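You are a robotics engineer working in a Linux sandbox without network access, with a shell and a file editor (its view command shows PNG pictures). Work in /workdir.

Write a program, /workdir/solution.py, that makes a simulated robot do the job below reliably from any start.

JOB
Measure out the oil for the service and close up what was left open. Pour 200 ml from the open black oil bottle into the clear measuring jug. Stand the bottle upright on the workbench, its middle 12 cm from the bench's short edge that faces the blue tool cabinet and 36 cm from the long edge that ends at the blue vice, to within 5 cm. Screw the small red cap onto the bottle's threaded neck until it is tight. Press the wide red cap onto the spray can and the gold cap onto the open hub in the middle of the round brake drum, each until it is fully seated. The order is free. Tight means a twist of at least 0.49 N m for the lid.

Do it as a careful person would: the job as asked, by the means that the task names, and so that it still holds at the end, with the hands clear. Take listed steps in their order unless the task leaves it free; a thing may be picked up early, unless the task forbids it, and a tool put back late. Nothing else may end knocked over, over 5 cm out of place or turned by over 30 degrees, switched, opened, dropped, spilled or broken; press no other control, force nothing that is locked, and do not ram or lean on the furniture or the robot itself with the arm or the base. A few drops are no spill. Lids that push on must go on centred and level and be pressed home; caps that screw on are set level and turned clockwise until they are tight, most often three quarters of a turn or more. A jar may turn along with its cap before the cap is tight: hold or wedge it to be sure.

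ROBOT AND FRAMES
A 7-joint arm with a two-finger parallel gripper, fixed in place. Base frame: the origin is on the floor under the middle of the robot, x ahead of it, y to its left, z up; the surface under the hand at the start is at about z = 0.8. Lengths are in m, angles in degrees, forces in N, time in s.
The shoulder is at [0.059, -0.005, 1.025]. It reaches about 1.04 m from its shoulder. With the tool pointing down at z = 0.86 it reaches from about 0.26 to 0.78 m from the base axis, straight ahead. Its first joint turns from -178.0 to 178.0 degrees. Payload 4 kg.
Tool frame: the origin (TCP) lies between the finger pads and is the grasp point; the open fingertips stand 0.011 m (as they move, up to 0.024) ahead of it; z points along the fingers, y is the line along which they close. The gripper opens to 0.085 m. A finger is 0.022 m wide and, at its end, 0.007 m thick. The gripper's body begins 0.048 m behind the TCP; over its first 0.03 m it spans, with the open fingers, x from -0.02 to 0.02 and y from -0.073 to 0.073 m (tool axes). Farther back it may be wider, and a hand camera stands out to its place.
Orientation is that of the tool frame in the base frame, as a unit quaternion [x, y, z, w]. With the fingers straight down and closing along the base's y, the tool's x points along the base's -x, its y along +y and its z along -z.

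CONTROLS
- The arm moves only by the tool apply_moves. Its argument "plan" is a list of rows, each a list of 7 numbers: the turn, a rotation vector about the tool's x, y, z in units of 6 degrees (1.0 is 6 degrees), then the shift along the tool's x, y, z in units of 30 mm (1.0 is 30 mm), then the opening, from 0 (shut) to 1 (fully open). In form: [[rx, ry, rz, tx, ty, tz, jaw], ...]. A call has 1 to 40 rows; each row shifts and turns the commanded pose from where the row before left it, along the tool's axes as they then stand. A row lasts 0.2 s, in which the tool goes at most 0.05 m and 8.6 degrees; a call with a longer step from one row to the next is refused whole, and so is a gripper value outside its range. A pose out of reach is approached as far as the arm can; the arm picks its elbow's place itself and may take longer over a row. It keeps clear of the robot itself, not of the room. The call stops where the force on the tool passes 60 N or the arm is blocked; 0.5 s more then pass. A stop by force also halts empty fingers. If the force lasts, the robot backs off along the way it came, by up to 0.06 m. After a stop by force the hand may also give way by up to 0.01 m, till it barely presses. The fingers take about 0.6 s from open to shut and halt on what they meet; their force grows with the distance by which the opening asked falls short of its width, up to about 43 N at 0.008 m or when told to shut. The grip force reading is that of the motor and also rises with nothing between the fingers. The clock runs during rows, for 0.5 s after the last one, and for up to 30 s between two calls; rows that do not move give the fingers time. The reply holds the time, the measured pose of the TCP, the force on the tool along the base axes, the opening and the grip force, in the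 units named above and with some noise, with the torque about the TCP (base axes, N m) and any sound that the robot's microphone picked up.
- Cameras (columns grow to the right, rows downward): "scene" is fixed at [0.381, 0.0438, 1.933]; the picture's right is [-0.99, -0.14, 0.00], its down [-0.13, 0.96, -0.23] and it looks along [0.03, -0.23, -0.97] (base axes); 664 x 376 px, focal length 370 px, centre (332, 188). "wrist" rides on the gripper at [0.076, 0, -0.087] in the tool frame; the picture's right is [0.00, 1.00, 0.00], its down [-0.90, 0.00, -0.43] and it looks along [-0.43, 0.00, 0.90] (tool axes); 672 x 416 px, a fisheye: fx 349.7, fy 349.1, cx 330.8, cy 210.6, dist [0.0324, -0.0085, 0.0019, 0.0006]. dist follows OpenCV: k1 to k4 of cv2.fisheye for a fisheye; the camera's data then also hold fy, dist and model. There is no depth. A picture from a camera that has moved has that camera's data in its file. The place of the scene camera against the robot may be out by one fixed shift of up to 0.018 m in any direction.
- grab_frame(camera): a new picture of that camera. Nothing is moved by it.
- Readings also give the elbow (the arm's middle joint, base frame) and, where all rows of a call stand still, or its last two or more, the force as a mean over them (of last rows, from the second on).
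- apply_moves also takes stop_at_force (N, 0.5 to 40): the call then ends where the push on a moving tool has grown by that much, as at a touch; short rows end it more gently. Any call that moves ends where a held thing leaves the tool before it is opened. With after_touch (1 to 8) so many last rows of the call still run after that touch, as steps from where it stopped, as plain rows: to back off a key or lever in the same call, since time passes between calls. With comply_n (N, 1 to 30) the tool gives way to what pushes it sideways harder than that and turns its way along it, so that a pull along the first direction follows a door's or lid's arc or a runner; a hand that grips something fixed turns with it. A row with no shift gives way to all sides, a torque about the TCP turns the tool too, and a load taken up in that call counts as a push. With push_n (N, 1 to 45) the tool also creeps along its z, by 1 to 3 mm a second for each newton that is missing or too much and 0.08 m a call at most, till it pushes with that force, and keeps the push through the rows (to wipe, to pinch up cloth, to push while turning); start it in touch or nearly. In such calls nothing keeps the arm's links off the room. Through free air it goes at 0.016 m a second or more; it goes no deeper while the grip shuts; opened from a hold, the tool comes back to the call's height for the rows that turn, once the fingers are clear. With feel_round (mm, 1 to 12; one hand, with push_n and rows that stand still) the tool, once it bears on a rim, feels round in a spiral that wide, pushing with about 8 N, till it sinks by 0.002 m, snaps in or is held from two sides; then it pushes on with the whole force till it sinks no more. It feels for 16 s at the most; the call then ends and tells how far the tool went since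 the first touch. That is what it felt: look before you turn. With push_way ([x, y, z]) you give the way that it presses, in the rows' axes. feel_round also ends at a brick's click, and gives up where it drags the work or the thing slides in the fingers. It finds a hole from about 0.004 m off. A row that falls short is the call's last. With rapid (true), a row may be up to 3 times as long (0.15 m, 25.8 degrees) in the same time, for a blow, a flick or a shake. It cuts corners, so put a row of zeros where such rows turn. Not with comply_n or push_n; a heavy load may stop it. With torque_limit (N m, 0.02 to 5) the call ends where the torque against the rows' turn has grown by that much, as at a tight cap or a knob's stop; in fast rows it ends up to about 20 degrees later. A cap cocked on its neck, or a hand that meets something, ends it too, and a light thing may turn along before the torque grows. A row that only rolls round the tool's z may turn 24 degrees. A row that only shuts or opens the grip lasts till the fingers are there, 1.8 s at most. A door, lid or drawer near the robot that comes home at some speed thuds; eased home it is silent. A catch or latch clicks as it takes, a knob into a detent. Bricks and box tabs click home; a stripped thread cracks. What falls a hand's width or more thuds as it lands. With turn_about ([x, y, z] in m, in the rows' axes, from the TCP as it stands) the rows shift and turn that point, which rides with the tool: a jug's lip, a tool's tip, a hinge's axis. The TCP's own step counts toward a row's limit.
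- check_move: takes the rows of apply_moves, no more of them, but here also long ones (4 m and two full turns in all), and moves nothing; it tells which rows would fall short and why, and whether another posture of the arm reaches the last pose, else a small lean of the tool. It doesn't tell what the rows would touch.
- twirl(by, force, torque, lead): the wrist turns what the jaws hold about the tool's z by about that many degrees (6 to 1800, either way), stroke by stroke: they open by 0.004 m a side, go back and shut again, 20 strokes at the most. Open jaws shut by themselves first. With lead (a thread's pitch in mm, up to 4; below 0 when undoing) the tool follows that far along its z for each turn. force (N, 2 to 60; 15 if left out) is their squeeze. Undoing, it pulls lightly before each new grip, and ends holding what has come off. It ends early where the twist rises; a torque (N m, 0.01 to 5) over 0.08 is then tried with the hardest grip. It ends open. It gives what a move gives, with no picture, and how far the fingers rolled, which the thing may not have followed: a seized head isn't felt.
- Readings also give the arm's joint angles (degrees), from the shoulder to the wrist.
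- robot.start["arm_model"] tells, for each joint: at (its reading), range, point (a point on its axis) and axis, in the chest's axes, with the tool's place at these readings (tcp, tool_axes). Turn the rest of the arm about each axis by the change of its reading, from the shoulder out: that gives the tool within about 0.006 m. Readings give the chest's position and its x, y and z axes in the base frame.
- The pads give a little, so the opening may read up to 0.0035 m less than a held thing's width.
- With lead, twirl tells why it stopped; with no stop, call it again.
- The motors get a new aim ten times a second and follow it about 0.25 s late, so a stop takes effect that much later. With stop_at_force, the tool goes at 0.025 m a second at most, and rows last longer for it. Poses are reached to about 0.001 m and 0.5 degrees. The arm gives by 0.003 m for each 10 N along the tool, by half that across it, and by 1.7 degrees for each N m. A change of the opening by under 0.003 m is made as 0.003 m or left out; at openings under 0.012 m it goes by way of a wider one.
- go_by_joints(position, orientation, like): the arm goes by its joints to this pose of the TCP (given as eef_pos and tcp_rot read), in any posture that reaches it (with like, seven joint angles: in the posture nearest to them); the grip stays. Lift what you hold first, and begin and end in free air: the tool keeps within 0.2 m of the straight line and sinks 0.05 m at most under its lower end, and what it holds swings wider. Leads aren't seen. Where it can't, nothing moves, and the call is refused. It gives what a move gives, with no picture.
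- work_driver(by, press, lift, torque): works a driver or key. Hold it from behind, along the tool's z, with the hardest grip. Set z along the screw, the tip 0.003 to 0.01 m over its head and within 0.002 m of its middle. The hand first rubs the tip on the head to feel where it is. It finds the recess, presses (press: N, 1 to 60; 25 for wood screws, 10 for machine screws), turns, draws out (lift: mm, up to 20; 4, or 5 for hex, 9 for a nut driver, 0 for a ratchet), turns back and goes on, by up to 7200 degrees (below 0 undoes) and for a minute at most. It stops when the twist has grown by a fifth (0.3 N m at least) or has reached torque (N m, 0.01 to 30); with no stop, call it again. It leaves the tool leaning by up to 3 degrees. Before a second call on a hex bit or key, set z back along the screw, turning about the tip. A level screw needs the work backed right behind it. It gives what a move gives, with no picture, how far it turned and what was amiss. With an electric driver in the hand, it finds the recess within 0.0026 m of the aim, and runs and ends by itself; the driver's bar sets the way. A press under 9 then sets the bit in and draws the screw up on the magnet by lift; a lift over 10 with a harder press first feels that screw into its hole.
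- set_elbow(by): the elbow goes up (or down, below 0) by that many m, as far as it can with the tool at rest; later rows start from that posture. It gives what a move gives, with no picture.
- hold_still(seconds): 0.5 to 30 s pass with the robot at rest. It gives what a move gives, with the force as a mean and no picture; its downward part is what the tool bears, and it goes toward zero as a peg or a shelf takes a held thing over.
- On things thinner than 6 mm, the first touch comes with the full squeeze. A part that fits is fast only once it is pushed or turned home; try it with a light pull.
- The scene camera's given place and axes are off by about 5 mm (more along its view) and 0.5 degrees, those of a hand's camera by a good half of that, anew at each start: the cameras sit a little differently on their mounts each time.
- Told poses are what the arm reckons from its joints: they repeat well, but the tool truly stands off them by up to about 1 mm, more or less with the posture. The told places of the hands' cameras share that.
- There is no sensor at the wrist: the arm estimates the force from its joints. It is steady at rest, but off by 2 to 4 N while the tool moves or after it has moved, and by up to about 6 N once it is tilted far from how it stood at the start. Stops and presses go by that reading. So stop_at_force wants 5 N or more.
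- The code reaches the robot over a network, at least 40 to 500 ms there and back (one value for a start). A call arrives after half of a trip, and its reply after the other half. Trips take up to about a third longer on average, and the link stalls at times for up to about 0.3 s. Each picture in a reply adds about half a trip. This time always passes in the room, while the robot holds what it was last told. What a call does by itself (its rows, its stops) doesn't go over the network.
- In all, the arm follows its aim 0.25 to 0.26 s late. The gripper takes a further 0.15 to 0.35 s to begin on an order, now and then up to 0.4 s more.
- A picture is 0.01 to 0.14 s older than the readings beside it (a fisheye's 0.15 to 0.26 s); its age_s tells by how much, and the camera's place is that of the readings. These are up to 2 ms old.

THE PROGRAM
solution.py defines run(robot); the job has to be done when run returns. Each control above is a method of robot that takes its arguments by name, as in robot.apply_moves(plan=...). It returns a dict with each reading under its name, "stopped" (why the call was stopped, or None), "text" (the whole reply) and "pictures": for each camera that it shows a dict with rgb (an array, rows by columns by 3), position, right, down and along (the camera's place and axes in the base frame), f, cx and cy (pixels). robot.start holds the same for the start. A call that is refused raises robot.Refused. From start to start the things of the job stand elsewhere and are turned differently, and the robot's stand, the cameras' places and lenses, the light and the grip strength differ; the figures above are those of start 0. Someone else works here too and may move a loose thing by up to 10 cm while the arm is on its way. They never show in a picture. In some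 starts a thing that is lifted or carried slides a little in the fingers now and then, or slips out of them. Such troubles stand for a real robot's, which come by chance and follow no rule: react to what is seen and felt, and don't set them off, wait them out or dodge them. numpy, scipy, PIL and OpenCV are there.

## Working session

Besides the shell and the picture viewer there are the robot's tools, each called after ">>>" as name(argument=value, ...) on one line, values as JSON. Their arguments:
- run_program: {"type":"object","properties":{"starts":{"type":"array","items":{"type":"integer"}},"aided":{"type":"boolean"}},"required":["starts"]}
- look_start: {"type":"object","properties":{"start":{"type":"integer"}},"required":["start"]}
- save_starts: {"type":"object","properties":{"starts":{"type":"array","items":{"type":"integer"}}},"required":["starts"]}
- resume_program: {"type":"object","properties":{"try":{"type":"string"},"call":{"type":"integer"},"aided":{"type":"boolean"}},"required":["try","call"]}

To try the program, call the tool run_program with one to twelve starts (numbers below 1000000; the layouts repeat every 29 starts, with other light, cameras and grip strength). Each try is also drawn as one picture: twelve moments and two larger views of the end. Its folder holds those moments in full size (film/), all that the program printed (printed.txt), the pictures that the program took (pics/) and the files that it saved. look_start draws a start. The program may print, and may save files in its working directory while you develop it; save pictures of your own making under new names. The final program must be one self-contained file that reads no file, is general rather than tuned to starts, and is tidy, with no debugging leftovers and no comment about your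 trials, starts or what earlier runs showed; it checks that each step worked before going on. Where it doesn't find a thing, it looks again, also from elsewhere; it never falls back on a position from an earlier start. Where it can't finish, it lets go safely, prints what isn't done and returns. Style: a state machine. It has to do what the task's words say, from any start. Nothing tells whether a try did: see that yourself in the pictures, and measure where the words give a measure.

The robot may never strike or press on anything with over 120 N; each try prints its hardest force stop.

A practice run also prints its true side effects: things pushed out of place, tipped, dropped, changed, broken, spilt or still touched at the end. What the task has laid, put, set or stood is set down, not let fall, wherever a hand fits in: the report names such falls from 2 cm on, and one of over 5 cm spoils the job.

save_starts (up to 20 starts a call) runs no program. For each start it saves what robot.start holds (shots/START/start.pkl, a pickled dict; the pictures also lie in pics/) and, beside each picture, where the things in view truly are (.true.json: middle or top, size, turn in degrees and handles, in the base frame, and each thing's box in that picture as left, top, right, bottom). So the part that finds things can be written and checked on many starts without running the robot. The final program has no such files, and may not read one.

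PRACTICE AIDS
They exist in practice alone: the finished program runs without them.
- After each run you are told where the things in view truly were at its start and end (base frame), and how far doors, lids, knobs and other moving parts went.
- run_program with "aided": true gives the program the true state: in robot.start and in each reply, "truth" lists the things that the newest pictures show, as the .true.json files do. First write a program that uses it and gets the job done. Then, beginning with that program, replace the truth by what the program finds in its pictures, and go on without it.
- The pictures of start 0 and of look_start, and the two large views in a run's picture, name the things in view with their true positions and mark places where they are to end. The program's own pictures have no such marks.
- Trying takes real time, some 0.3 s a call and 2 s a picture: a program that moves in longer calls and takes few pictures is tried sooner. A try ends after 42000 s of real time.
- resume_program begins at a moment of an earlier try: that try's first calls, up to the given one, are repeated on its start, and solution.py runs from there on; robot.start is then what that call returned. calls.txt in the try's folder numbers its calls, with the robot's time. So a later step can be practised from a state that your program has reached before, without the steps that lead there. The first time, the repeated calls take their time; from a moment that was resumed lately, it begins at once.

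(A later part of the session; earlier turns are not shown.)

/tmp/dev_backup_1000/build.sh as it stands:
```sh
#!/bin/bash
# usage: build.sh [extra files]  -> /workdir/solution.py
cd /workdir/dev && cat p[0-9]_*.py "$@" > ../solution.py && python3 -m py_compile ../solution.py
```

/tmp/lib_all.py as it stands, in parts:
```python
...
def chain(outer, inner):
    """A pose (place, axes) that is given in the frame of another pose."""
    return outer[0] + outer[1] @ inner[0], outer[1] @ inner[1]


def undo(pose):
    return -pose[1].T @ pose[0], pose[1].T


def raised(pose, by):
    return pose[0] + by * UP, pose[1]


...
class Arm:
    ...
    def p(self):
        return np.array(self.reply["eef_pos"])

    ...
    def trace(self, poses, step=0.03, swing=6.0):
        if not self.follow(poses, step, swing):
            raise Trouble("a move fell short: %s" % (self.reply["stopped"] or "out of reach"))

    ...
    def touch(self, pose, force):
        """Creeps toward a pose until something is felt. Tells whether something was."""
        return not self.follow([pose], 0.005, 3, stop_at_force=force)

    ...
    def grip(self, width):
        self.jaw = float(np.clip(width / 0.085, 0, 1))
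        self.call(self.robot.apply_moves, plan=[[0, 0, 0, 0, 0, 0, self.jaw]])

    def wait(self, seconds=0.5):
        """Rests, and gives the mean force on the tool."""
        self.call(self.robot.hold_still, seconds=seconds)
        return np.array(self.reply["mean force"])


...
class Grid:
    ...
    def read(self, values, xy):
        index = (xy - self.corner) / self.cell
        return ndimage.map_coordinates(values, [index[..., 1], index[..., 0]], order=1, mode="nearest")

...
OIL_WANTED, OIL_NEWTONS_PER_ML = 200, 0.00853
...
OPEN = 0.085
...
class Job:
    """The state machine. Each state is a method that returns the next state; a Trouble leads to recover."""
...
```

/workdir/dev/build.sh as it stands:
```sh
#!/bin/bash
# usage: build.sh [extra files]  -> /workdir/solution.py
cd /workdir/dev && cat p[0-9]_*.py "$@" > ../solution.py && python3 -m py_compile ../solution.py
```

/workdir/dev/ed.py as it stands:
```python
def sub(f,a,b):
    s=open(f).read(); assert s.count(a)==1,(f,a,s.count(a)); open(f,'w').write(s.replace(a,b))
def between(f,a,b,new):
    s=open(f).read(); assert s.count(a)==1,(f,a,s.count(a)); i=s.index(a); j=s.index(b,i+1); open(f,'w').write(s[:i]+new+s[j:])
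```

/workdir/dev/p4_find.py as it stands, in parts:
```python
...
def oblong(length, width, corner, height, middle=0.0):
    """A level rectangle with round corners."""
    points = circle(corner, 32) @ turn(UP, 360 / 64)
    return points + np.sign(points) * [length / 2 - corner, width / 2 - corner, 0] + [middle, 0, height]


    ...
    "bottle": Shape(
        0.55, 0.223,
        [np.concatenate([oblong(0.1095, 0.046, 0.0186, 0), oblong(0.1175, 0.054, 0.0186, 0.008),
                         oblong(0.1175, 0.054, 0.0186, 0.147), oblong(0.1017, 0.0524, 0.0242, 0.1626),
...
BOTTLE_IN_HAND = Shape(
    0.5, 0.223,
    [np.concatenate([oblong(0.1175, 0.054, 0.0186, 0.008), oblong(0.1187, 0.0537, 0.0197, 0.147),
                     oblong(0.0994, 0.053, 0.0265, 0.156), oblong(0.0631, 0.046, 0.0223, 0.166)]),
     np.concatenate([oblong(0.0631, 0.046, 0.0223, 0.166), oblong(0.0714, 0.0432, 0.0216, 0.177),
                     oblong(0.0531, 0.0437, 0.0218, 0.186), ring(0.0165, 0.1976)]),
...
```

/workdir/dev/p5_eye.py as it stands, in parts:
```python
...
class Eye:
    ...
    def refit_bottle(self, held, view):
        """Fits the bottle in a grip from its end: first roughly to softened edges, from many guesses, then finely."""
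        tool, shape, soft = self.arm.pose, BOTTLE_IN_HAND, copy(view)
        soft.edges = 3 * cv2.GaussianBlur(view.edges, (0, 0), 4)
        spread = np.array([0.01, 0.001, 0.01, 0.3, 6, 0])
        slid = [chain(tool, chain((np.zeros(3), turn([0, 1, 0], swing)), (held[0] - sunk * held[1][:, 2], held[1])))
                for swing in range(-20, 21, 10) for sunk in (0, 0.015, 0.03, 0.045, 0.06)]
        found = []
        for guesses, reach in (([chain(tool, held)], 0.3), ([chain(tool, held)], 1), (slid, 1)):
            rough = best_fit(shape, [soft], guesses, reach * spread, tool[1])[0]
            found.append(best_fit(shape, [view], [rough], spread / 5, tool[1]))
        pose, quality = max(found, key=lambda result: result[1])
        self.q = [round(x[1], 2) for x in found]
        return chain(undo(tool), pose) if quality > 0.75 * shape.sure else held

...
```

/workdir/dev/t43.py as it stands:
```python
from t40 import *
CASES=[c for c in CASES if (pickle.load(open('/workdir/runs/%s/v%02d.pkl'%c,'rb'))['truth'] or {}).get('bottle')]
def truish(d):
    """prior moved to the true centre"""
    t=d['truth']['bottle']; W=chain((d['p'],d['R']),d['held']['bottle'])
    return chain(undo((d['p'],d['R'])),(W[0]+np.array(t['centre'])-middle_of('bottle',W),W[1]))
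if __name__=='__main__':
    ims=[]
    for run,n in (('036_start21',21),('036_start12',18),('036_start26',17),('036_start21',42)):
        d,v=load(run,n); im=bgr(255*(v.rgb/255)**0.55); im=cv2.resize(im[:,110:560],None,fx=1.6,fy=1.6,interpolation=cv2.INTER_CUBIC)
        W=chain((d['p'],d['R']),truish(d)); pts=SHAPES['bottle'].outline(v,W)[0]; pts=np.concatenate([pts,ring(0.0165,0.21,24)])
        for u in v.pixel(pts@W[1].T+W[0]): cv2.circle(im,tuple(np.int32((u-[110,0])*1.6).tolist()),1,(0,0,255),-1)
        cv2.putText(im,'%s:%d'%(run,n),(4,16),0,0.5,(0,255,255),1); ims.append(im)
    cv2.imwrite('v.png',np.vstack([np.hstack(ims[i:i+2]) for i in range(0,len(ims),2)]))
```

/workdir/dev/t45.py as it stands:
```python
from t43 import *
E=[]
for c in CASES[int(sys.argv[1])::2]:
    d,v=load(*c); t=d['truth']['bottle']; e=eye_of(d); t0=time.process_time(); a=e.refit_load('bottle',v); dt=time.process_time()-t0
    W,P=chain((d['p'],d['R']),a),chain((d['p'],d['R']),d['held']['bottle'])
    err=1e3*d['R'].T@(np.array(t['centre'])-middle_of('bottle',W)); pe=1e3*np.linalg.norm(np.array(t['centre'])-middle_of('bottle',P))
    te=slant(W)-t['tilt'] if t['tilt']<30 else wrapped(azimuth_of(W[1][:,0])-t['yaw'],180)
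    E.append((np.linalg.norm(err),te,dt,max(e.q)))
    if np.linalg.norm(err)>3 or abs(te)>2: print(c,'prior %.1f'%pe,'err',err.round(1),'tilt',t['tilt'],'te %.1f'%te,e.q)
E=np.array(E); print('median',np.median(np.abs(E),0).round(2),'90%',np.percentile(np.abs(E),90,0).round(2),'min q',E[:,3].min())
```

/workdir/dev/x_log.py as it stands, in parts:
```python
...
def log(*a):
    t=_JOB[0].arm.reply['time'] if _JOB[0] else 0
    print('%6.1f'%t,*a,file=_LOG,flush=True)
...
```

View /workdir/dev/v.png

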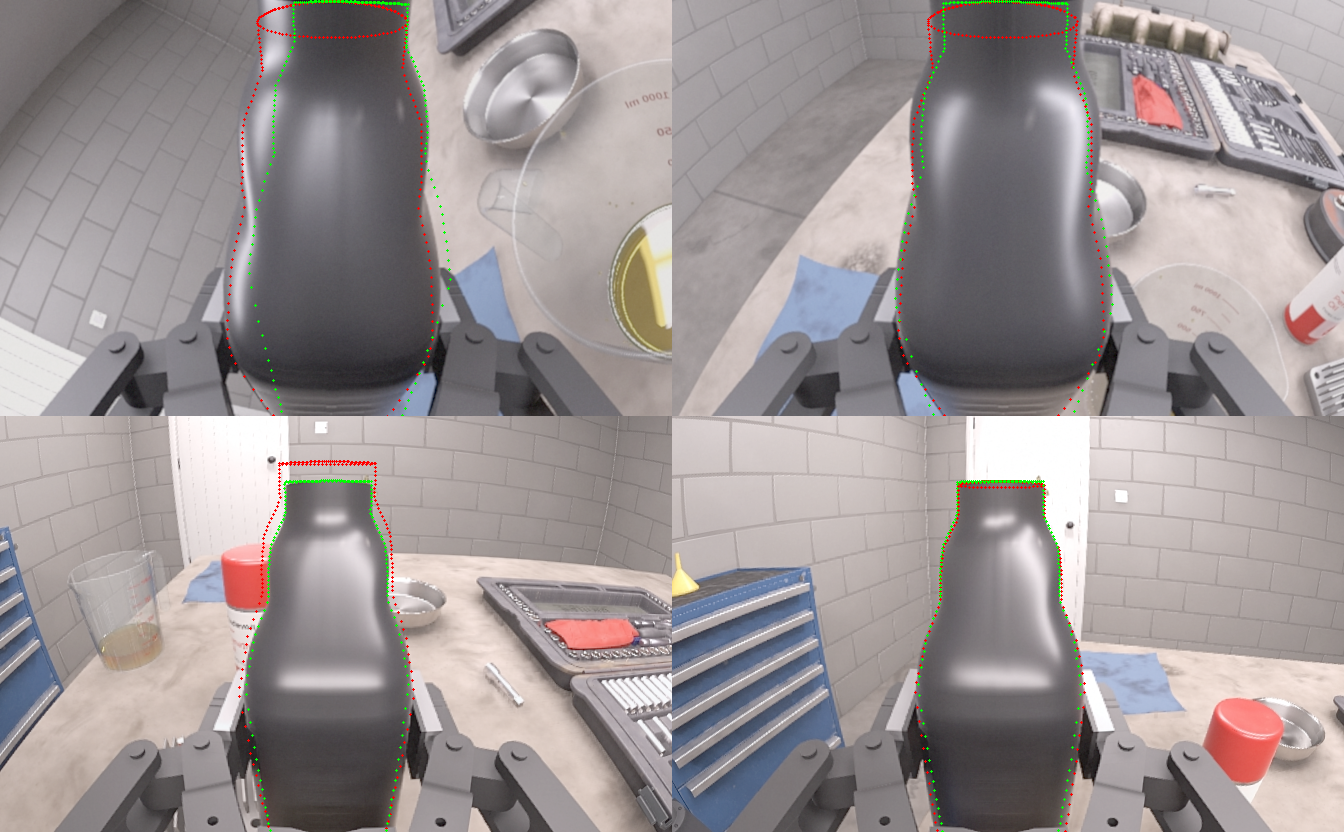

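```bash
cd /workdir/dev; export OMP_NUM_THREADS=1; python3 - <<'EOF'
import sys; sys.path.insert(0,'/workdir/dev')
from ed import *
f='/workdir/dev/p5_eye.py'
sub(f,'for sunk in (0, 0.015, 0.03, 0.045, 0.06)]','for sunk in (-0.01, 0.005, 0.02, 0.035, 0.05)]')
sub(f,'''for x in found]
        return chain(undo(tool), pose) if quality > 0.75 * shape.sure else held''','''for x in found]
        return chain(undo(tool), pose) if quality > shape.sure else held''')
sub('/workdir/dev/p4_find.py','    0.5, 0.223,\n','    0.55, 0.223,\n')
s=open('t45.py').read().replace("E=[]\n","""E=[]
if len(sys.argv)>2:
    w,k,z=eval(sys.argv[2]); BOTTLE_IN_HAND.parts[0]=np.concatenate([oblong(0.1175,w,k,0.008),oblong(0.1175,w,k,z),BOTTLE_IN_HAND.parts[0][32:]])
""").replace("CASES[int(sys.argv[1])::2]","CASES[int(sys.argv[1])::2]+[('036_start23',n) for n in (24,26,27,28)]")
open('t45.py','w').write(s)
EOF
for o in "0.056,0.0186,0.135" "0.058,0.0186,0.135" "0.058,0.022,0.14"; do echo "== $o"; python3 t45.py 0 $o > /tmp/a.txt & python3 t45.py 1 $o | tail -1; wait; cat /tmp/a.txt; done
```

```text
== 0.056,0.0186,0.135
median [1.59 0.63 0.46 0.82] 90% [4.14 1.46 0.51 0.9 ] min q 0.62
('029_start23', 26) prior 56.2 err [ 0.5 -2.2 -3.7] tilt 14 te -1.3 [0.15, 0.28, 0.75]
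('035_start8', 25) prior 8.3 err [-0.2 -2.5 -3.4] tilt 6 te -0.8 [0.82, 0.79, 0.82]
('036_start23', 23) prior 3.0 err [-0.3  0.3 -3.1] tilt 1 te 0.4 [0.93, 0.93, 0.94]
('036_start23', 25) prior 2.0 err [-0.1  0.5 -3.4] tilt 2 te -0.5 [0.85, 0.81, 0.85]
('036_start23', 27) prior 10.2 err [ 0.  -0.9 -6.3] tilt 11 te -2.1 [0.73, 0.74, 0.77]
('036_start26', 21) prior 3.6 err [-1.8 -1.  -2.8] tilt 1 te -0.8 [0.9, 0.9, 0.9]
('036_start8', 28) prior 1.7 err [-0.1 -0.2 -3.4] tilt 1 te -0.1 [0.8, 0.81, 0.81]
('036_start23', 24) prior 4.7 err [-0.4 -0.7 -6.5] tilt 55 te 1.5 [0.78, 0.79, 0.79]
('036_start23', 26) prior 5.2 err [-0.4 -0.9 -4. ] tilt 4 te -1.5 [0.96, 0.96, 0.95]
('036_start23', 27) prior 10.2 err [ 0.  -0.9 -6.3] tilt 11 te -2.1 [0.73, 0.74, 0.77]
('036_start23', 28) prior 4.6 err [ 0.1 -0.5 -6.4] tilt 2 te -1.5 [0.83, 0.8, 0.8]
median [1.63 0.74 0.46 0.81] 90% [4.17 1.41 0.52 0.89] min q 0.54
== 0.058,0.0186,0.135
median [1.83 0.82 0.41 0.8 ] 90% [3.77 1.92 0.47 0.89] min q 0.58
('029_start1', 20) prior 0.9 err [-1.6 -1.1 -3.2] tilt 0 te 1.7 [0.8, 0.8, 0.8]
('029_start23', 26) prior 56.2 err [ 0.7 -2.2 -5.5] tilt 14 te -1.7 [0.17, 0.28, 0.73]
('035_start8', 23) prior 5.8 err [-1.2 -1.6 -4.2] tilt 54 te 0.3 [0.63, 0.63, 0.6]
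('035_start8', 25) prior 8.3 err [-0.2 -2.6 -3.6] tilt 6 te -0.7 [0.75, 0.74, 0.76]
('035_start8', 35) prior 4.0 err [-2.1 -1.4 -2.2] tilt 2 te -1.4 [0.66, 0.67, 0.66]
('036_start21', 38) prior 5.7 err [-2.2 -0.8 -1.9] tilt 1 te 0.6 [0.51, 0.44, 0.68]
('036_start21', 42) prior 0.3 err [-0.2 -0.7 -4.2] tilt 55 te -0.1 [0.77, 0.77, 0.77]
('036_start23', 23) prior 3.0 err [-0.5  0.7 -5.7] tilt 1 te 0.5 [0.88, 0.88, 0.88]
('036_start23', 25) prior 2.0 err [-0.2  0.4 -4.6] tilt 2 te -0.7 [0.83, 0.83, 0.79]
('036_start23', 27) prior 10.2 err [ -0.6  -0.9 -10.8] tilt 11 te -5.7 [0.77, 0.77, 0.77]
('036_start23', 26) prior 5.2 err [-0.3 -1.  -3.3] tilt 4 te -1.6 [0.9, 0.9, 0.9]
('036_start23', 27) prior 10.2 err [ -0.6  -0.9 -10.8] tilt 11 te -5.7 [0.77, 0.77, 0.77]
('036_start23', 28) prior 4.6 err [ -0.5  -0.5 -11.2] tilt 2 te 2.0 [0.83, 0.83, 0.83]
median [2.2  0.74 0.42 0.8 ] 90% [4.62 1.83 0.48 0.88] min q 0.55
== 0.058,0.022,0.14
median [1.58 0.66 0.39 0.82] 90% [4.44 1.57 0.43 0.91] min q 0.61
('029_start23', 26) prior 56.2 err [ 1.  -2.1 -6.3] tilt 14 te -1.8 [0.12, 0.28, 0.73]
('035_start8', 23) prior 5.8 err [-0.5 -1.6 -2.9] tilt 54 te -0.5 [0.65, 0.65, 0.66]
('035_start8', 25) prior 8.3 err [-0.2 -2.6 -3.8] tilt 6 te -0.7 [0.64, 0.81, 0.81]
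('036_start23', 25) prior 2.0 err [-0.2  0.4 -4.2] tilt 2 te -0.6 [0.8, 0.86, 0.87]
('036_start23', 27) prior 10.2 err [-0.6 -1.  -9.6] tilt 11 te -5.8 [0.74, 0.74, 0.74]
('036_start26', 21) prior 3.6 err [-1.7 -0.8 -2.5] tilt 1 te -0.7 [0.91, 0.91, 0.91]
('036_start8', 28) prior 1.7 err [-0.1 -0.3 -3.4] tilt 1 te -0.1 [0.81, 0.81, 0.8]
('036_start23', 24) prior 4.7 err [-0.4 -0.7 -5.5] tilt 55 te 1.7 [0.77, 0.77, 0.77]
('036_start23', 26) prior 5.2 err [-0.4 -0.9 -4.3] tilt 4 te -1.5 [0.93, 0.94, 0.94]
('036_start23', 27) prior 10.2 err [-0.6 -1.  -9.6] tilt 11 te -5.8 [0.74, 0.74, 0.74]
('036_start23', 28) prior 4.6 err [ -0.5  -0.6 -11.7] tilt 2 te 2.0 [0.81, 0.79, 0.78]
median [1.58 0.55 0.39 0.81] 90% [4.55 1.45 0.44 0.89] min q 0.59
```

```bash
cd /workdir/dev; export OMP_NUM_THREADS=1; python3 - <<'EOF'
import sys; sys.path.insert(0,'/workdir/dev')
from ed import *
sub('/workdir/dev/p4_find.py','[np.concatenate([oblong(0.1175, 0.054, 0.0186, 0.008), oblong(0.1187, 0.0537, 0.0197, 0.147),','[np.concatenate([oblong(0.1175, 0.057, 0.0186, 0.008), oblong(0.1187, 0.0537, 0.0197, 0.147),')
EOF
python3 t45.py 0 > /tmp/a.txt & python3 t45.py 1 | tail -1; wait; cat /tmp/a.txt
```

```text
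median [1.5  0.58 0.39 0.82] 90% [3.04 1.36 0.43 0.91] min q 0.61
('029_start23', 26) prior 56.2 err [ 0.8 -1.9 -4.8] tilt 14 te -1.4 [0.13, 0.24, 0.75]
('035_start8', 25) prior 8.3 err [-0.1 -2.7 -2.3] tilt 6 te -0.4 [0.82, 0.81, 0.81]
('036_start23', 25) prior 2.0 err [-0.1  0.4 -3.2] tilt 2 te -0.4 [0.88, 0.89, 0.88]
('036_start23', 27) prior 10.2 err [ -0.5  -0.9 -12.2] tilt 11 te -5.8 [0.75, 0.75, 0.75]
('036_start23', 24) prior 4.7 err [-0.3 -0.7 -5. ] tilt 55 te 1.8 [0.79, 0.8, 0.8]
('036_start23', 27) prior 10.2 err [ -0.5  -0.9 -12.2] tilt 11 te -5.8 [0.75, 0.75, 0.75]
('036_start23', 28) prior 4.6 err [ -0.5  -0.5 -12.4] tilt 2 te 2.1 [0.81, 0.81, 0.81]
median [1.53 0.48 0.39 0.81] 90% [3.43 1.36 0.43 0.89] min q 0.6
```

```bash
cd /workdir/dev; sed -i '/self.q = \[round/d' p5_eye.py; cat > x_weigh.py <<'EOF'
SKIP=('gold cap','wide cap','small cap')
def weigh_bottle(self,n):
    arm=self.arm; held=self.eye.held['bottle']; base=arm.pose; out=[]
    for k in range(n):
        arm.trace([raised(base,0.005)],0.02); arm.wait(1.0); z=arm.p[2]; a=[arm.wait(1.5)[2] for _ in range(2)]
        arm.grip(0.068); b=[arm.wait(1.5)[2] for _ in range(3)]
        log('WEIGH',a,b,'z',round(z-base[0][2],4),round(arm.p[2]-base[0][2],4),'W %.3f'%(np.mean(b[1:])-np.mean(a)))
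        arm.trace([base],0.02); arm.grip(0)
def _find_jug(self):
    arm=self.arm; arm.touch(raised(arm.pose,-0.07),7); arm.grip(0.068); arm.trace([raised(arm.pose,0.001)]); arm.grip(0)
    weigh_bottle(self,8); arm.grip(OPEN)
Job.find_jug=_find_jug
EOF
./build.sh x_log.py x_weigh.py && echo ok
```

```text
ok
```

>>> run_program(starts=[23,8], aided=true)

```text
start 23: the program ran to its end; ended at 221 s after 118 calls; force stops 0; side effects: none; picture: runs/037_start23/film.png
truly, at the start (base frame, m): motor oil bottle middle [0.374, 0.316, 0.911], turned 173.0 degrees; measuring jug middle [0.408, 0.463, 0.872], turned 75.0 degrees; workbench top top [0.65, 0.43, 0.8], turned 180.0 degrees; penetrating oil can middle [0.63, 0.366, 0.881], turned -18.0 degrees; brake drum middle [0.807, -0.001, 0.834], turned 135.0 degrees; spark plug middle [0.59, 0.22, 0.843], turned -166.0 degrees; vice jaw middle [0.34, 0.0, 0.87], slid to -0.0 (shut 0.0, open 0.08); lid middle [0.53, 0.11, 0.811], turned 180.0 degrees; mower cylinder head middle [0.59, 0.22, 0.818], turned -166.0 degrees; vice screw bar middle [0.265, 0.0, 0.846], turned to -0.0 degrees (shut 0.0, open 200.0)
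truly, at the end (base frame, m): motor oil bottle middle [0.371, 0.316, 0.911], turned 173.0 degrees; measuring jug middle [0.408, 0.463, 0.872], turned 75.0 degrees; workbench top top [0.65, 0.43, 0.8], turned 180.0 degrees; penetrating oil can middle [0.63, 0.366, 0.881], turned -18.0 degrees; brake drum middle [0.807, -0.001, 0.834], turned 135.0 degrees; spark plug middle [0.59, 0.22, 0.843], turned -166.0 degrees; mower cylinder head middle [0.59, 0.22, 0.818], turned -166.0 degrees; lid middle [0.53, 0.11, 0.811], turned 180.0 degrees; vice jaw middle [0.34, 0.0, 0.87], slid to -0.0 (shut 0.0, open 0.08); vice screw bar middle [0.265, 0.0, 0.846], turned to -0.0 degrees (shut 0.0, open 200.0); grease cap middle [0.63, -0.01, 0.815], turned 180.0 degrees
truly, parts that move: vice jaw slides from 0 (shut) to 80 (open) mm: -0 at the start, -0 to -0 on the way, -0 at the end; vice screw bar turns from 0 (shut) to 200 (open) degrees: -0 at the start, -0 to -0 on the way, -0 at the end
Not done: the oil is not measured out
Not done: the bottle does not stand at its place

start 8: the program ran to its end; ended at 218 s after 122 calls; force stops 0; side effects: none; picture: runs/037_start8/film.png
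truly, at the start (base frame, m): motor oil bottle middle [0.49, 0.583, 0.911], turned -177.0 degrees; measuring jug middle [0.388, 0.72, 0.872], turned 0.0 degrees; workbench top top [0.55, 0.63, 0.8], turned 180.0 degrees; penetrating oil can middle [0.628, 0.647, 0.881], turned -68.0 degrees; brake drum middle [0.768, 0.206, 0.834], turned -39.0 degrees; vice jaw middle [0.24, 0.2, 0.87], slid to -0.0 (shut 0.0, open 0.08); vice screw bar middle [0.165, 0.2, 0.846], turned to -0.0 degrees (shut 0.0, open 200.0); grease cap middle [0.53, 0.19, 0.815], turned 180.0 degrees; lid middle [0.43, 0.31, 0.811], turned 180.0 degrees
truly, at the end (base frame, m): motor oil bottle middle [0.486, 0.583, 0.911], turned -176.0 degrees; measuring jug middle [0.388, 0.72, 0.872], turned 0.0 degrees; workbench top top [0.55, 0.63, 0.8], turned 180.0 degrees; penetrating oil can middle [0.628, 0.647, 0.881], turned -68.0 degrees; brake drum middle [0.768, 0.206, 0.834], turned -39.0 degrees; spark plug middle [0.49, 0.42, 0.843], turned -166.0 degrees; mower cylinder head middle [0.49, 0.42, 0.818], turned -166.0 degrees; lid middle [0.43, 0.31, 0.811], turned 180.0 degrees; lid middle [0.73, 0.46, 0.823], turned 180.0 degrees; steel parts dish middle [0.72, 0.78, 0.821], turned 180.0 degrees; thick extension bar middle [0.822, 0.572, 0.807], turned -168.0 degrees; shop rag middle [0.428, 0.966, 0.801], its own corners [[0.55, 1.122, 0.802], [0.291, 1.093, 0.802], [0.314, 0.829, 0.801], [0.572, 0.857, 0.803]], 100% lying open; grease cap middle [0.53, 0.19, 0.815], turned 180.0 degrees; vice jaw middle [0.24, 0.2, 0.87], slid to -0.0 (shut 0.0, open 0.08)
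truly, parts that move: vice jaw slides from 0 (shut) to 80 (open) mm: -0 at the start, -0 to -0 on the way, -0 at the end; vice screw bar turns from 0 (shut) to 200 (open) degrees: -0 at the start, -0 to -0 on the way, -0 at the end
Not done: the oil is not measured out
Not done: the bottle does not stand at its place
```

```bash
cd /workdir; grep -h -E "WEIGH|end" runs/037*/log.txt
```

```text
  89.6 WEIGH [np.float64(-9.68), np.float64(-9.66)] [np.float64(1.3), np.float64(1.29), np.float64(1.28)] z 0.0026 0.0025 W 10.955
 107.8 WEIGH [np.float64(-7.36), np.float64(-7.37)] [np.float64(-1.01), np.float64(-1.0), np.float64(-1.0)] z 0.0033 0.0033 W 6.365
 126.1 WEIGH [np.float64(-8.56), np.float64(-8.57)] [np.float64(-0.34), np.float64(-0.33), np.float64(-0.33)] z 0.0029 0.0029 W 8.235
 144.1 WEIGH [np.float64(-8.53), np.float64(-8.52)] [np.float64(0.31), np.float64(0.34), np.float64(0.37)] z 0.0033 0.0032 W 8.880
 162.6 WEIGH [np.float64(-8.41), np.float64(-8.39)] [np.float64(-1.8), np.float64(-1.77), np.float64(-1.8)] z 0.0029 0.0024 W 6.615
 180.9 WEIGH [np.float64(-7.88), np.float64(-7.84)] [np.float64(-1.96), np.float64(-1.95), np.float64(-1.94)] z 0.0035 0.0035 W 5.915
 199.3 WEIGH [np.float64(-9.18), np.float64(-9.17)] [np.float64(0.17), np.float64(0.15), np.float64(0.14)] z 0.0033 0.0026 W 9.320
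 217.3 WEIGH [np.float64(-8.38), np.float64(-8.42)] [np.float64(-0.57), np.float64(-0.55), np.float64(-0.57)] z 0.0038 0.0037 W 7.840
 221.2 end: calls 118 real 232 s cpu 12 todo ['oil', 'bottle'] failures {}
  90.7 WEIGH [np.float64(-7.95), np.float64(-7.96)] [np.float64(0.53), np.float64(0.54), np.float64(0.53)] z 0.0032 0.0028 W 8.490
 108.4 WEIGH [np.float64(-6.61), np.float64(-6.59)] [np.float64(0.61), np.float64(0.62), np.float64(0.61)] z 0.0023 0.0026 W 7.215
 126.7 WEIGH [np.float64(-6.7), np.float64(-6.83)] [np.float64(-0.4), np.float64(-0.43), np.float64(-0.45)] z 0.0027 0.0029 W 6.325
 144.3 WEIGH [np.float64(-7.43), np.float64(-7.44)] [np.float64(-0.42), np.float64(-0.41), np.float64(-0.4)] z 0.0031 0.0029 W 7.030
 161.7 WEIGH [np.float64(-7.58), np.float64(-7.54)] [np.float64(-0.56), np.float64(-0.57), np.float64(-0.58)] z 0.0034 0.0042 W 6.985
 178.9 WEIGH [np.float64(-9.24), np.float64(-9.24)] [np.float64(-1.64), np.float64(-1.63), np.float64(-1.65)] z 0.0026 0.0028 W 7.600
 196.6 WEIGH [np.float64(-6.77), np.float64(-6.9)] [np.float64(-1.94), np.float64(-1.96), np.float64(-1.95)] z 0.003 0.0029 W 4.880
 213.8 WEIGH [np.float64(-7.29), np.float64(-7.29)] [np.float64(0.04), np.float64(0.05), np.float64(0.05)] z 0.0033 0.0031 W 7.340
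 217.8 end: calls 122 real 228 s cpu 12 todo ['oil', 'bottle'] failures {}
```

```bash
cd /workdir/dev; cat > x_cal.py <<'EOF'
def _pour(self,_f=Job.pour):
    global OIL_WANTED
    if self.oil==0 and int(os.getcwd().split('start')[-1]) in (7,13,18,27): OIL_WANTED=55
    try: return _f(self)
    finally: OIL_WANTED=200
_pour.__name__='pour'; Job.pour=_pour
EOF
sed -i 's/^read_oil=lambda.*/Eye.oil_in_jug=lambda s,_f=Eye.oil_in_jug:(_f(s),200)[1]\nread_oil=lambda *a:200/; s/^Gauge.poured=.*/Gauge.poured=lambda s,t,a: 200 if t>92 or t==0 else 0/' plan29.py; export OMP_NUM_THREADS=1; (timeout 500 python3 plan29.py 1 7 9 > /tmp/a.txt 2>&1 &  timeout 500 python3 plan29.py 13 18 27; wait; cat /tmp/a.txt)
```

```text
13 take 652/0.1/35|set_c 21/0.1/35|take 83/0.3/35|set_c 20/0.1/35|take 35/0.5/62|find_ 248/0.1/62|aim 112/0.3/96|put_d 253/0.2/62|oil_i 136/0.4/50|oil_i 136/0.6/50|oil_i 136/0.7/50|The jug holds 200 ml, as seen.
take 79/0.5/0|set_c 20/0.5/0|wedge 63/0.3/0| 14s
18 take 759/0.2/15|set_c 44/0.1/15|take 241/0.3/15|set_c 22/0.1/15|take 38/1.2/70|find_ 144/0.2/70|aim 77/0.2/94|put_d 113/0.3/70|oil_i 64/0.5/50|oil_i 64/0.7/50|oil_i 64/0.5/50|The jug holds 200 ml, as seen.
take 79/0.5/0|set_c 12/0.5/0|wedge 46/0.5/0| 14s
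27 take 826/0.1/25|set_c 18/0.1/25|take 166/0.1/35|set_c 12/0.1/35|take 28/0.4/62|find_ 282/0.1/62|aim 122/0.5/96|put_d 211/0.1/62|oil_i 92/0.4/50|oil_i 92/0.4/50|oil_i 92/0.1/50|The jug holds 200 ml, as seen.
take 79/0.3/0|set_c 18/0.3/0|wedge 63/0.5/0| 12s
1 take 606/0.2/15|set_c 59/0.1/15|take 159/0.2/25|set_c 48/0.2/25|SHIFT 66/0.2/20|take 28/0.4/70|find_ 287/0.1/70|aim 5/0.6/94|put_d 221/0.5/70|oil_i 46/0.4/50|oil_i 46/0.1/50|oil_i 46/0.0/50|The jug holds 200 ml, as seen.
take 67/0.3/0|set_c 22/0.7/0|wedge 54/0.6/0| 15s
7 take 887/0.1/15|set_c 32/0.1/15|take 329/0.1/25|set_c 18/0.1/25|SHIFT 374/0.2/0|take 36/0.6/62|find_ 200/0.1/62|aim 87/0.2/96|put_d 175/0.5/62|oil_i 82/0.4/50|oil_i 82/0.7/50|oil_i 82/0.6/50|The jug holds 200 ml, as seen.
take 79/0.5/0|set_c 13/0.5/0|wedge 66/0.3/0| 18s
9 take 797/0.1/25|set_c 18/0.1/25|SHIFT 215/0.1/25|take 87/0.2/25|set_c 62/0.1/25|take 32/0.4/62|find_ 271/0.1/62|aim 94/0.2/96|put_d 179/0.2/62|oil_i 132/0.4/50|oil_i 132/0.3/50|oil_i 132/0.1/50|The jug holds 200 ml, as seen.
take 78/0.2/0|set_c 19/0.3/0|wedge 65/0.4/0| 16s
```

```bash
cd /workdir/dev; ./build.sh x_log.py x_cal.py && echo ok
```

```text
ok
```

>>> run_program(starts=[7,13,18,27,1,9], aided=true)

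```text
start 7: the program ran to its end; ended at 901 s after 443 calls; force stops 0; side effects: none; picture: runs/038_start7/film.png
truly, at the start (base frame, m): motor oil bottle middle [0.307, 0.288, 0.911], turned -94.0 degrees; measuring jug middle [0.585, 0.35, 0.872], turned 122.0 degrees; workbench top top [0.6, 0.28, 0.8], turned 180.0 degrees; penetrating oil can middle [0.788, 0.256, 0.881], turned 109.0 degrees; brake drum middle [0.801, -0.109, 0.834], turned 132.0 degrees; spark plug middle [0.54, 0.07, 0.843], turned -166.0 degrees; mower cylinder head middle [0.54, 0.07, 0.818], turned -166.0 degrees
truly, at the end (base frame, m): motor oil bottle middle [0.417, 0.096, 0.911], turned -130.0 degrees; measuring jug middle [0.585, 0.35, 0.872], turned 122.0 degrees; workbench top top [0.6, 0.28, 0.8], turned 180.0 degrees; penetrating oil can middle [0.787, 0.257, 0.881], turned 109.0 degrees; brake drum middle [0.801, -0.109, 0.834], turned 132.0 degrees; lid middle [0.417, 0.096, 1.016], turned 149.0 degrees; vice jaw middle [0.29, -0.15, 0.87], slid to 0.0 (shut 0.0, open 0.08); vice screw bar middle [0.215, -0.15, 0.846], turned to 0.0 degrees (shut 0.0, open 200.0); spark plug middle [0.54, 0.07, 0.843], turned -166.0 degrees; mower cylinder head middle [0.54, 0.07, 0.818], turned -166.0 degrees
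truly, parts that move: vice jaw slides from 0 (shut) to 80 (open) mm: -0 at the start, -0 to -0 on the way, 0 at the end; vice screw bar turns from 0 (shut) to 200 (open) degrees: -0 at the start, -0 to -0 on the way, 0 at the end; first side latch turns from 0 (shut) to 80 (open) degrees: 55 at the start, 55 to 55 on the way, 55 at the end; second front latch turns from 0 (shut) to 80 (open) degrees: 55 at the start, 55 to 55 on the way, 55 at the end
The jug holds 68 ml, as seen.
The jug holds 190 ml, as seen.
The jug holds 204 ml, as seen.

start 13: the program ran to its end; ended at 806 s after 428 calls; force stops 0; side effects: none; picture: runs/038_start13/film.png
truly, at the start (base frame, m): motor oil bottle middle [0.454, 0.113, 0.911], turned 89.0 degrees; measuring jug middle [0.663, 0.249, 0.872], turned 51.0 degrees; workbench top top [0.7, 0.18, 0.8], turned 180.0 degrees; penetrating oil can middle [0.86, 0.123, 0.881], turned -113.0 degrees; brake drum middle [0.879, -0.184, 0.834], turned 78.0 degrees; spark plug middle [0.64, -0.03, 0.843], turned -166.0 degrees; mower cylinder head middle [0.64, -0.03, 0.818], turned -166.0 degrees
truly, at the end (base frame, m): motor oil bottle middle [0.494, -0.015, 0.911], turned 48.0 degrees; measuring jug middle [0.663, 0.249, 0.872], turned 51.0 degrees; workbench top top [0.7, 0.18, 0.8], turned 180.0 degrees; penetrating oil can middle [0.858, 0.12, 0.881], turned -113.0 degrees; brake drum middle [0.879, -0.184, 0.834], turned 78.0 degrees; lid middle [0.494, -0.015, 1.016], turned 131.0 degrees; vice jaw middle [0.389, -0.25, 0.87], slid to 0.0 (shut 0.0, open 0.08); vice screw bar middle [0.315, -0.25, 0.846], turned to 0.0 degrees (shut 0.0, open 200.0); spark plug middle [0.64, -0.03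, 0.843], turned -166.0 degrees; mower cylinder head middle [0.64, -0.03, 0.818], turned -166.0 degrees
truly, parts that move: vice jaw slides from 0 (shut) to 80 (open) mm: -0 at the start, -0 to -0 on the way, 0 at the end; vice screw bar turns from 0 (shut) to 200 (open) degrees: -0 at the start, -0 to -0 on the way, 0 at the end; first side latch turns from 0 (shut) to 80 (open) degrees: 55 at the start, 55 to 55 on the way, 55 at the end
The jug holds 55 ml, as metered.
The jug holds 190 ml, as seen.
The jug holds 209 ml, as seen.

start 18: the program ran to its end; ended at 896 s after 436 calls; force stops 0; side effects: none; picture: runs/038_start18/film.png
truly, at the start (base frame, m): motor oil bottle middle [0.303, 0.14, 0.911], turned 86.0 degrees; measuring jug middle [0.515, 0.093, 0.872], turned 83.0 degrees; penetrating oil can middle [0.79, 0.079, 0.881], turned 30.0 degrees; brake drum middle [0.749, -0.262, 0.834], turned -111.0 degrees; vice jaw middle [0.29, -0.35, 0.87], slid to -0.0 (shut 0.0, open 0.08); spark plug middle [0.54, -0.13, 0.843], turned -166.0 degrees; lid middle [0.48, -0.24, 0.811], turned -180.0 degrees; vice screw bar middle [0.215, -0.35, 0.846], turned to -0.0 degrees (shut 0.0, open 200.0); mower cylinder head middle [0.54, -0.13, 0.818], turned -166.0 degrees
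truly, at the end (base frame, m): motor oil bottle middle [0.402, -0.099, 0.911], turned -97.0 degrees; measuring jug middle [0.515, 0.093, 0.872], turned 83.0 degrees; workbench top top [0.6, 0.08, 0.8], turned -180.0 degrees; penetrating oil can middle [0.79, 0.079, 0.881], turned 30.0 degrees; brake drum middle [0.749, -0.262, 0.834], turned -111.0 degrees; lid middle [0.402, -0.099, 1.016], turned 112.0 degrees; spark plug middle [0.54, -0.13, 0.843], turned -166.0 degrees; mower cylinder head middle [0.54, -0.13, 0.818], turned -166.0 degrees; vice jaw middle [0.29, -0.35, 0.87], slid to 0.0 (shut 0.0, open 0.08)
truly, parts that move: vice jaw slides from 0 (shut) to 80 (open) mm: -0 at the start, -0 to -0 on the way, 0 at the end; vice screw bar turns from 0 (shut) to 200 (open) degrees: -0 at the start, -0 to -0 on the way, 0 at the end; first side latch turns from 0 (shut) to 80 (open) degrees: 55 at the start, 55 to 55 on the way, 55 at the end
The jug holds 61 ml, as seen.
The jug holds 151 ml, as seen.
The jug holds 196 ml, as seen.
set_cap: the small cap does not go onto its seat

start 27: the program ran to its end; ended at 755 s after 398 calls; force stops 0; side effects: none; picture: runs/038_start27/film.png
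truly, at the start (base frame, m): motor oil bottle middle [0.629, 0.049, 0.911], turned 137.0 degrees; measuring jug middle [0.707, -0.109, 0.872], turned 58.0 degrees; workbench top top [0.764, -0.156, 0.8], turned 135.0 degrees; penetrating oil can middle [0.866, -0.264, 0.881], turned 47.0 degrees; brake drum middle [0.605, -0.593, 0.834], turned 65.0 degrees; vice jaw middle [0.24, -0.24, 0.87], slid to -0.0 (shut 0.0, open 0.08); vice screw bar middle [0.187, -0.187, 0.846], turned to -0.0 degrees (shut 0.0, open 200.0)
truly, at the end (base frame, m): motor oil bottle middle [0.498, -0.148, 0.911], turned 63.0 degrees; measuring jug middle [0.707, -0.109, 0.872], turned 58.0 degrees; workbench top top [0.764, -0.156, 0.8], turned 135.0 degrees; penetrating oil can middle [0.864, -0.263, 0.881], turned 47.0 degrees; brake drum middle [0.605, -0.593, 0.834], turned 65.0 degrees; grease cap middle [0.605, -0.593, 0.875], turned 132.0 degrees; wheel nut middle [0.588, -0.546, 0.856], turned 65.0 degrees; wheel nut middle [0.558, -0.61, 0.856], turned 65.0 degrees; wheel nut middle [0.652, -0.575, 0.856], turned 65.0 degrees; wheel nut middle [0.623, -0.639, 0.856], turned 65.0 degrees; lid middle [0.498, -0.148, 1.016], turned -35.0 degrees; spark plug middle [0.573, -0.262, 0.843], turned 149.0 degrees; mower cylinder head middle [0.573, -0.262, 0.818], turned 149.0 degrees; first side latch middle [0.797, -0.59, 0.835], turned to 55.0 degrees (shut 0.0, open 80.0)
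truly, parts that move: vice jaw slides from 0 (shut) to 80 (open) mm: -0 at the start, -0 to -0 on the way, 0 at the end; vice screw bar turns from 0 (shut) to 200 (open) degrees: -0 at the start, -0 to -0 on the way, 0 at the end; first side latch turns from 0 (shut) to 80 (open) degrees: 55 at the start, 55 to 55 on the way, 55 at the end; second front latch turns from 0 (shut) to 80 (open) degrees: 55 at the start, 55 to 55 on the way, 55 at the end
set_cap: the arm was stopped on its way: the held thing left the tool; the commanded pose is now the measured one
The jug holds 64 ml, as seen.
The jug holds 180 ml, as seen.
The jug holds 214 ml, as seen.

start 1: the program ran to its end; ended at 1241 s after 714 calls; force stops 0; side effects: none; picture: runs/038_start1/film.png
truly, at the start (base frame, m): motor oil bottle middle [0.729, -0.28, 0.911], turned -135.0 degrees; measuring jug middle [0.708, -0.49, 0.872], turned 98.0 degrees; workbench top top [0.63, -0.55, 0.8], turned 90.0 degrees; penetrating oil can middle [0.555, -0.494, 0.881], turned -128.0 degrees; brake drum middle [0.205, -0.686, 0.834], turned -75.0 degrees; vice jaw middle [0.2, -0.239, 0.87], slid to -0.0 (shut 0.0, open 0.08); vice screw bar middle [0.2, -0.165, 0.846], turned to -0.0 degrees (shut 0.0, open 200.0); lid middle [0.31, -0.43, 0.811], turned 90.0 degrees; grease cap middle [0.19, -0.53, 0.815], turned 90.0 degrees; spark plug middle [0.42, -0.49, 0.843], turned 104.0 degrees; wheel nut middle [0.23, -0.643, 0.856], turned -75.0 degrees; mower cylinder head middle [0.42, -0.49, 0.818], turned 104.0 degrees
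truly, at the end (base frame, m): motor oil bottle middle [0.917, -0.336, 0.912], turned 158.0 degrees; measuring jug middle [0.708, -0.49, 0.872], turned 98.0 degrees; workbench top top [0.63, -0.55, 0.8], turned 90.0 degrees; penetrating oil can middle [0.555, -0.494, 0.881], turned -128.0 degrees; brake drum middle [0.205, -0.686, 0.834], turned -75.0 degrees; lid middle [0.555, -0.494, 0.953], turned 107.0 degrees; vice jaw middle [0.2, -0.239, 0.87], slid to -0.0 (shut 0.0, open 0.08)
truly, parts that move: vice jaw slides from 0 (shut) to 80 (open) mm: -0 at the start, -0 to -0 on the way, -0 at the end; vice screw bar turns from 0 (shut) to 200 (open) degrees: -0 at the start, -0 to -0 on the way, -0 at the end; first side latch turns from 0 (shut) to 80 (open) degrees: 55 at the start, 55 to 55 on the way, 55 at the end; second front latch turns from 0 (shut) to 80 (open) degrees: 55 at the start, 55 to 55 on the way, 55 at the end
aim: the arm was stopped on its way: the arm was blocked; the commanded pose is now the measured one
recover: a move fell short: stopped in row 1: the arm was blocked; the commanded pose is now the measured one
recover: a move fell short: stopped in row 1: the arm was blocked; the commanded pose is now the measured one
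recover: a move fell short: stopped in row 1: the arm was blocked; the commanded pose is now the measured one
take_bottle: a move fell short: stopped in row 4: the arm was blocked; the commanded pose is now the measured one
recover: a move fell short: stopped in row 1: the arm was blocked; the commanded pose is now the measured one
recover: a move fell short: stopped in row 1: the arm was blocked; the commanded pose is now the measured one
recover: a move fell short: stopped in row 1: the arm was blocked; the commanded pose is now the measured one
fetch_cap: the small cap does not come to stand upright
fetch_cap: the small cap does not come to stand upright
fetch_cap: the small cap does not come to stand upright
fetch_cap: the small cap does not come to stand upright
fetch_cap: the small cap does not come to stand upright
take_bottle: a move fell short: stopped in row 4: the arm was blocked; the commanded pose is now the measured one
recover: a move fell short: stopped in row 1: the arm was blocked; the commanded pose is now the measured one
recover: a move fell short: stopped in row 1: the arm was blocked; the commanded pose is now the measured one
recover: a move fell short: stopped in row 1: the arm was blocked; the commanded pose is now the measured one
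take_bottle: a move fell short: stopped in row 4: the arm was blocked; the commanded pose is now the measured one
Not done: the oil is not measured out
Not done: the small cap is not tight on the bottle
Not done: the bottle does not stand at its place

start 9: the program ran to its end; ended at 514 s after 307 calls; force stops 0; side effects: none; picture: runs/038_start9/film.png
truly, at the start (base frame, m): motor oil bottle middle [0.539, 0.003, 0.911], turned -128.0 degrees; measuring jug middle [0.677, -0.139, 0.872], turned -135.0 degrees; workbench top top [0.693, -0.226, 0.8], turned 135.0 degrees; penetrating oil can middle [0.643, -0.371, 0.881], turned 138.0 degrees; brake drum middle [0.585, -0.619, 0.834], turned -61.0 degrees; vice jaw middle [0.169, -0.311, 0.87], slid to -0.0 (shut 0.0, open 0.08); vice screw bar middle [0.117, -0.258, 0.846], turned to -0.0 degrees (shut 0.0, open 200.0); lid middle [0.382, -0.368, 0.811], turned 135.0 degrees; grease cap middle [0.368, -0.523, 0.815], turned 135.0 degrees
truly, at the end (base frame, m): motor oil bottle middle [0.423, -0.219, 0.911], turned -180.0 degrees; measuring jug middle [0.677, -0.139, 0.872], turned -135.0 degrees; workbench top top [0.693, -0.226, 0.8], turned 135.0 degrees; penetrating oil can middle [0.643, -0.331, 0.881], turned 138.0 degrees; brake drum middle [0.585, -0.619, 0.834], turned -61.0 degrees; lid middle [0.423, -0.219, 1.016], turned -78.0 degrees; vice jaw middle [0.169, -0.311, 0.87], slid to 0.0 (shut 0.0, open 0.08); vice screw bar middle [0.117, -0.258, 0.846], turned to 0.0 degrees (shut 0.0, open 200.0); spark plug middle [0.502, -0.332, 0.843], turned 149.0 degrees; lid middle [0.643, -0.331, 0.953], turned 132.0 degrees; mower cylinder head middle [0.502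, -0.332, 0.818], turned 149.0 degrees
truly, parts that move: vice jaw slides from 0 (shut) to 80 (open) mm: -0 at the start, -0 to -0 on the way, 0 at the end; vice screw bar turns from 0 (shut) to 200 (open) degrees: -0 at the start, -0 to -0 on the way, 0 at the end; first side latch turns from 0 (shut) to 80 (open) degrees: 55 at the start, 55 to 55 on the way, 55 at the end
The jug holds 167 ml, as seen.
The jug holds 209 ml, as seen.
```

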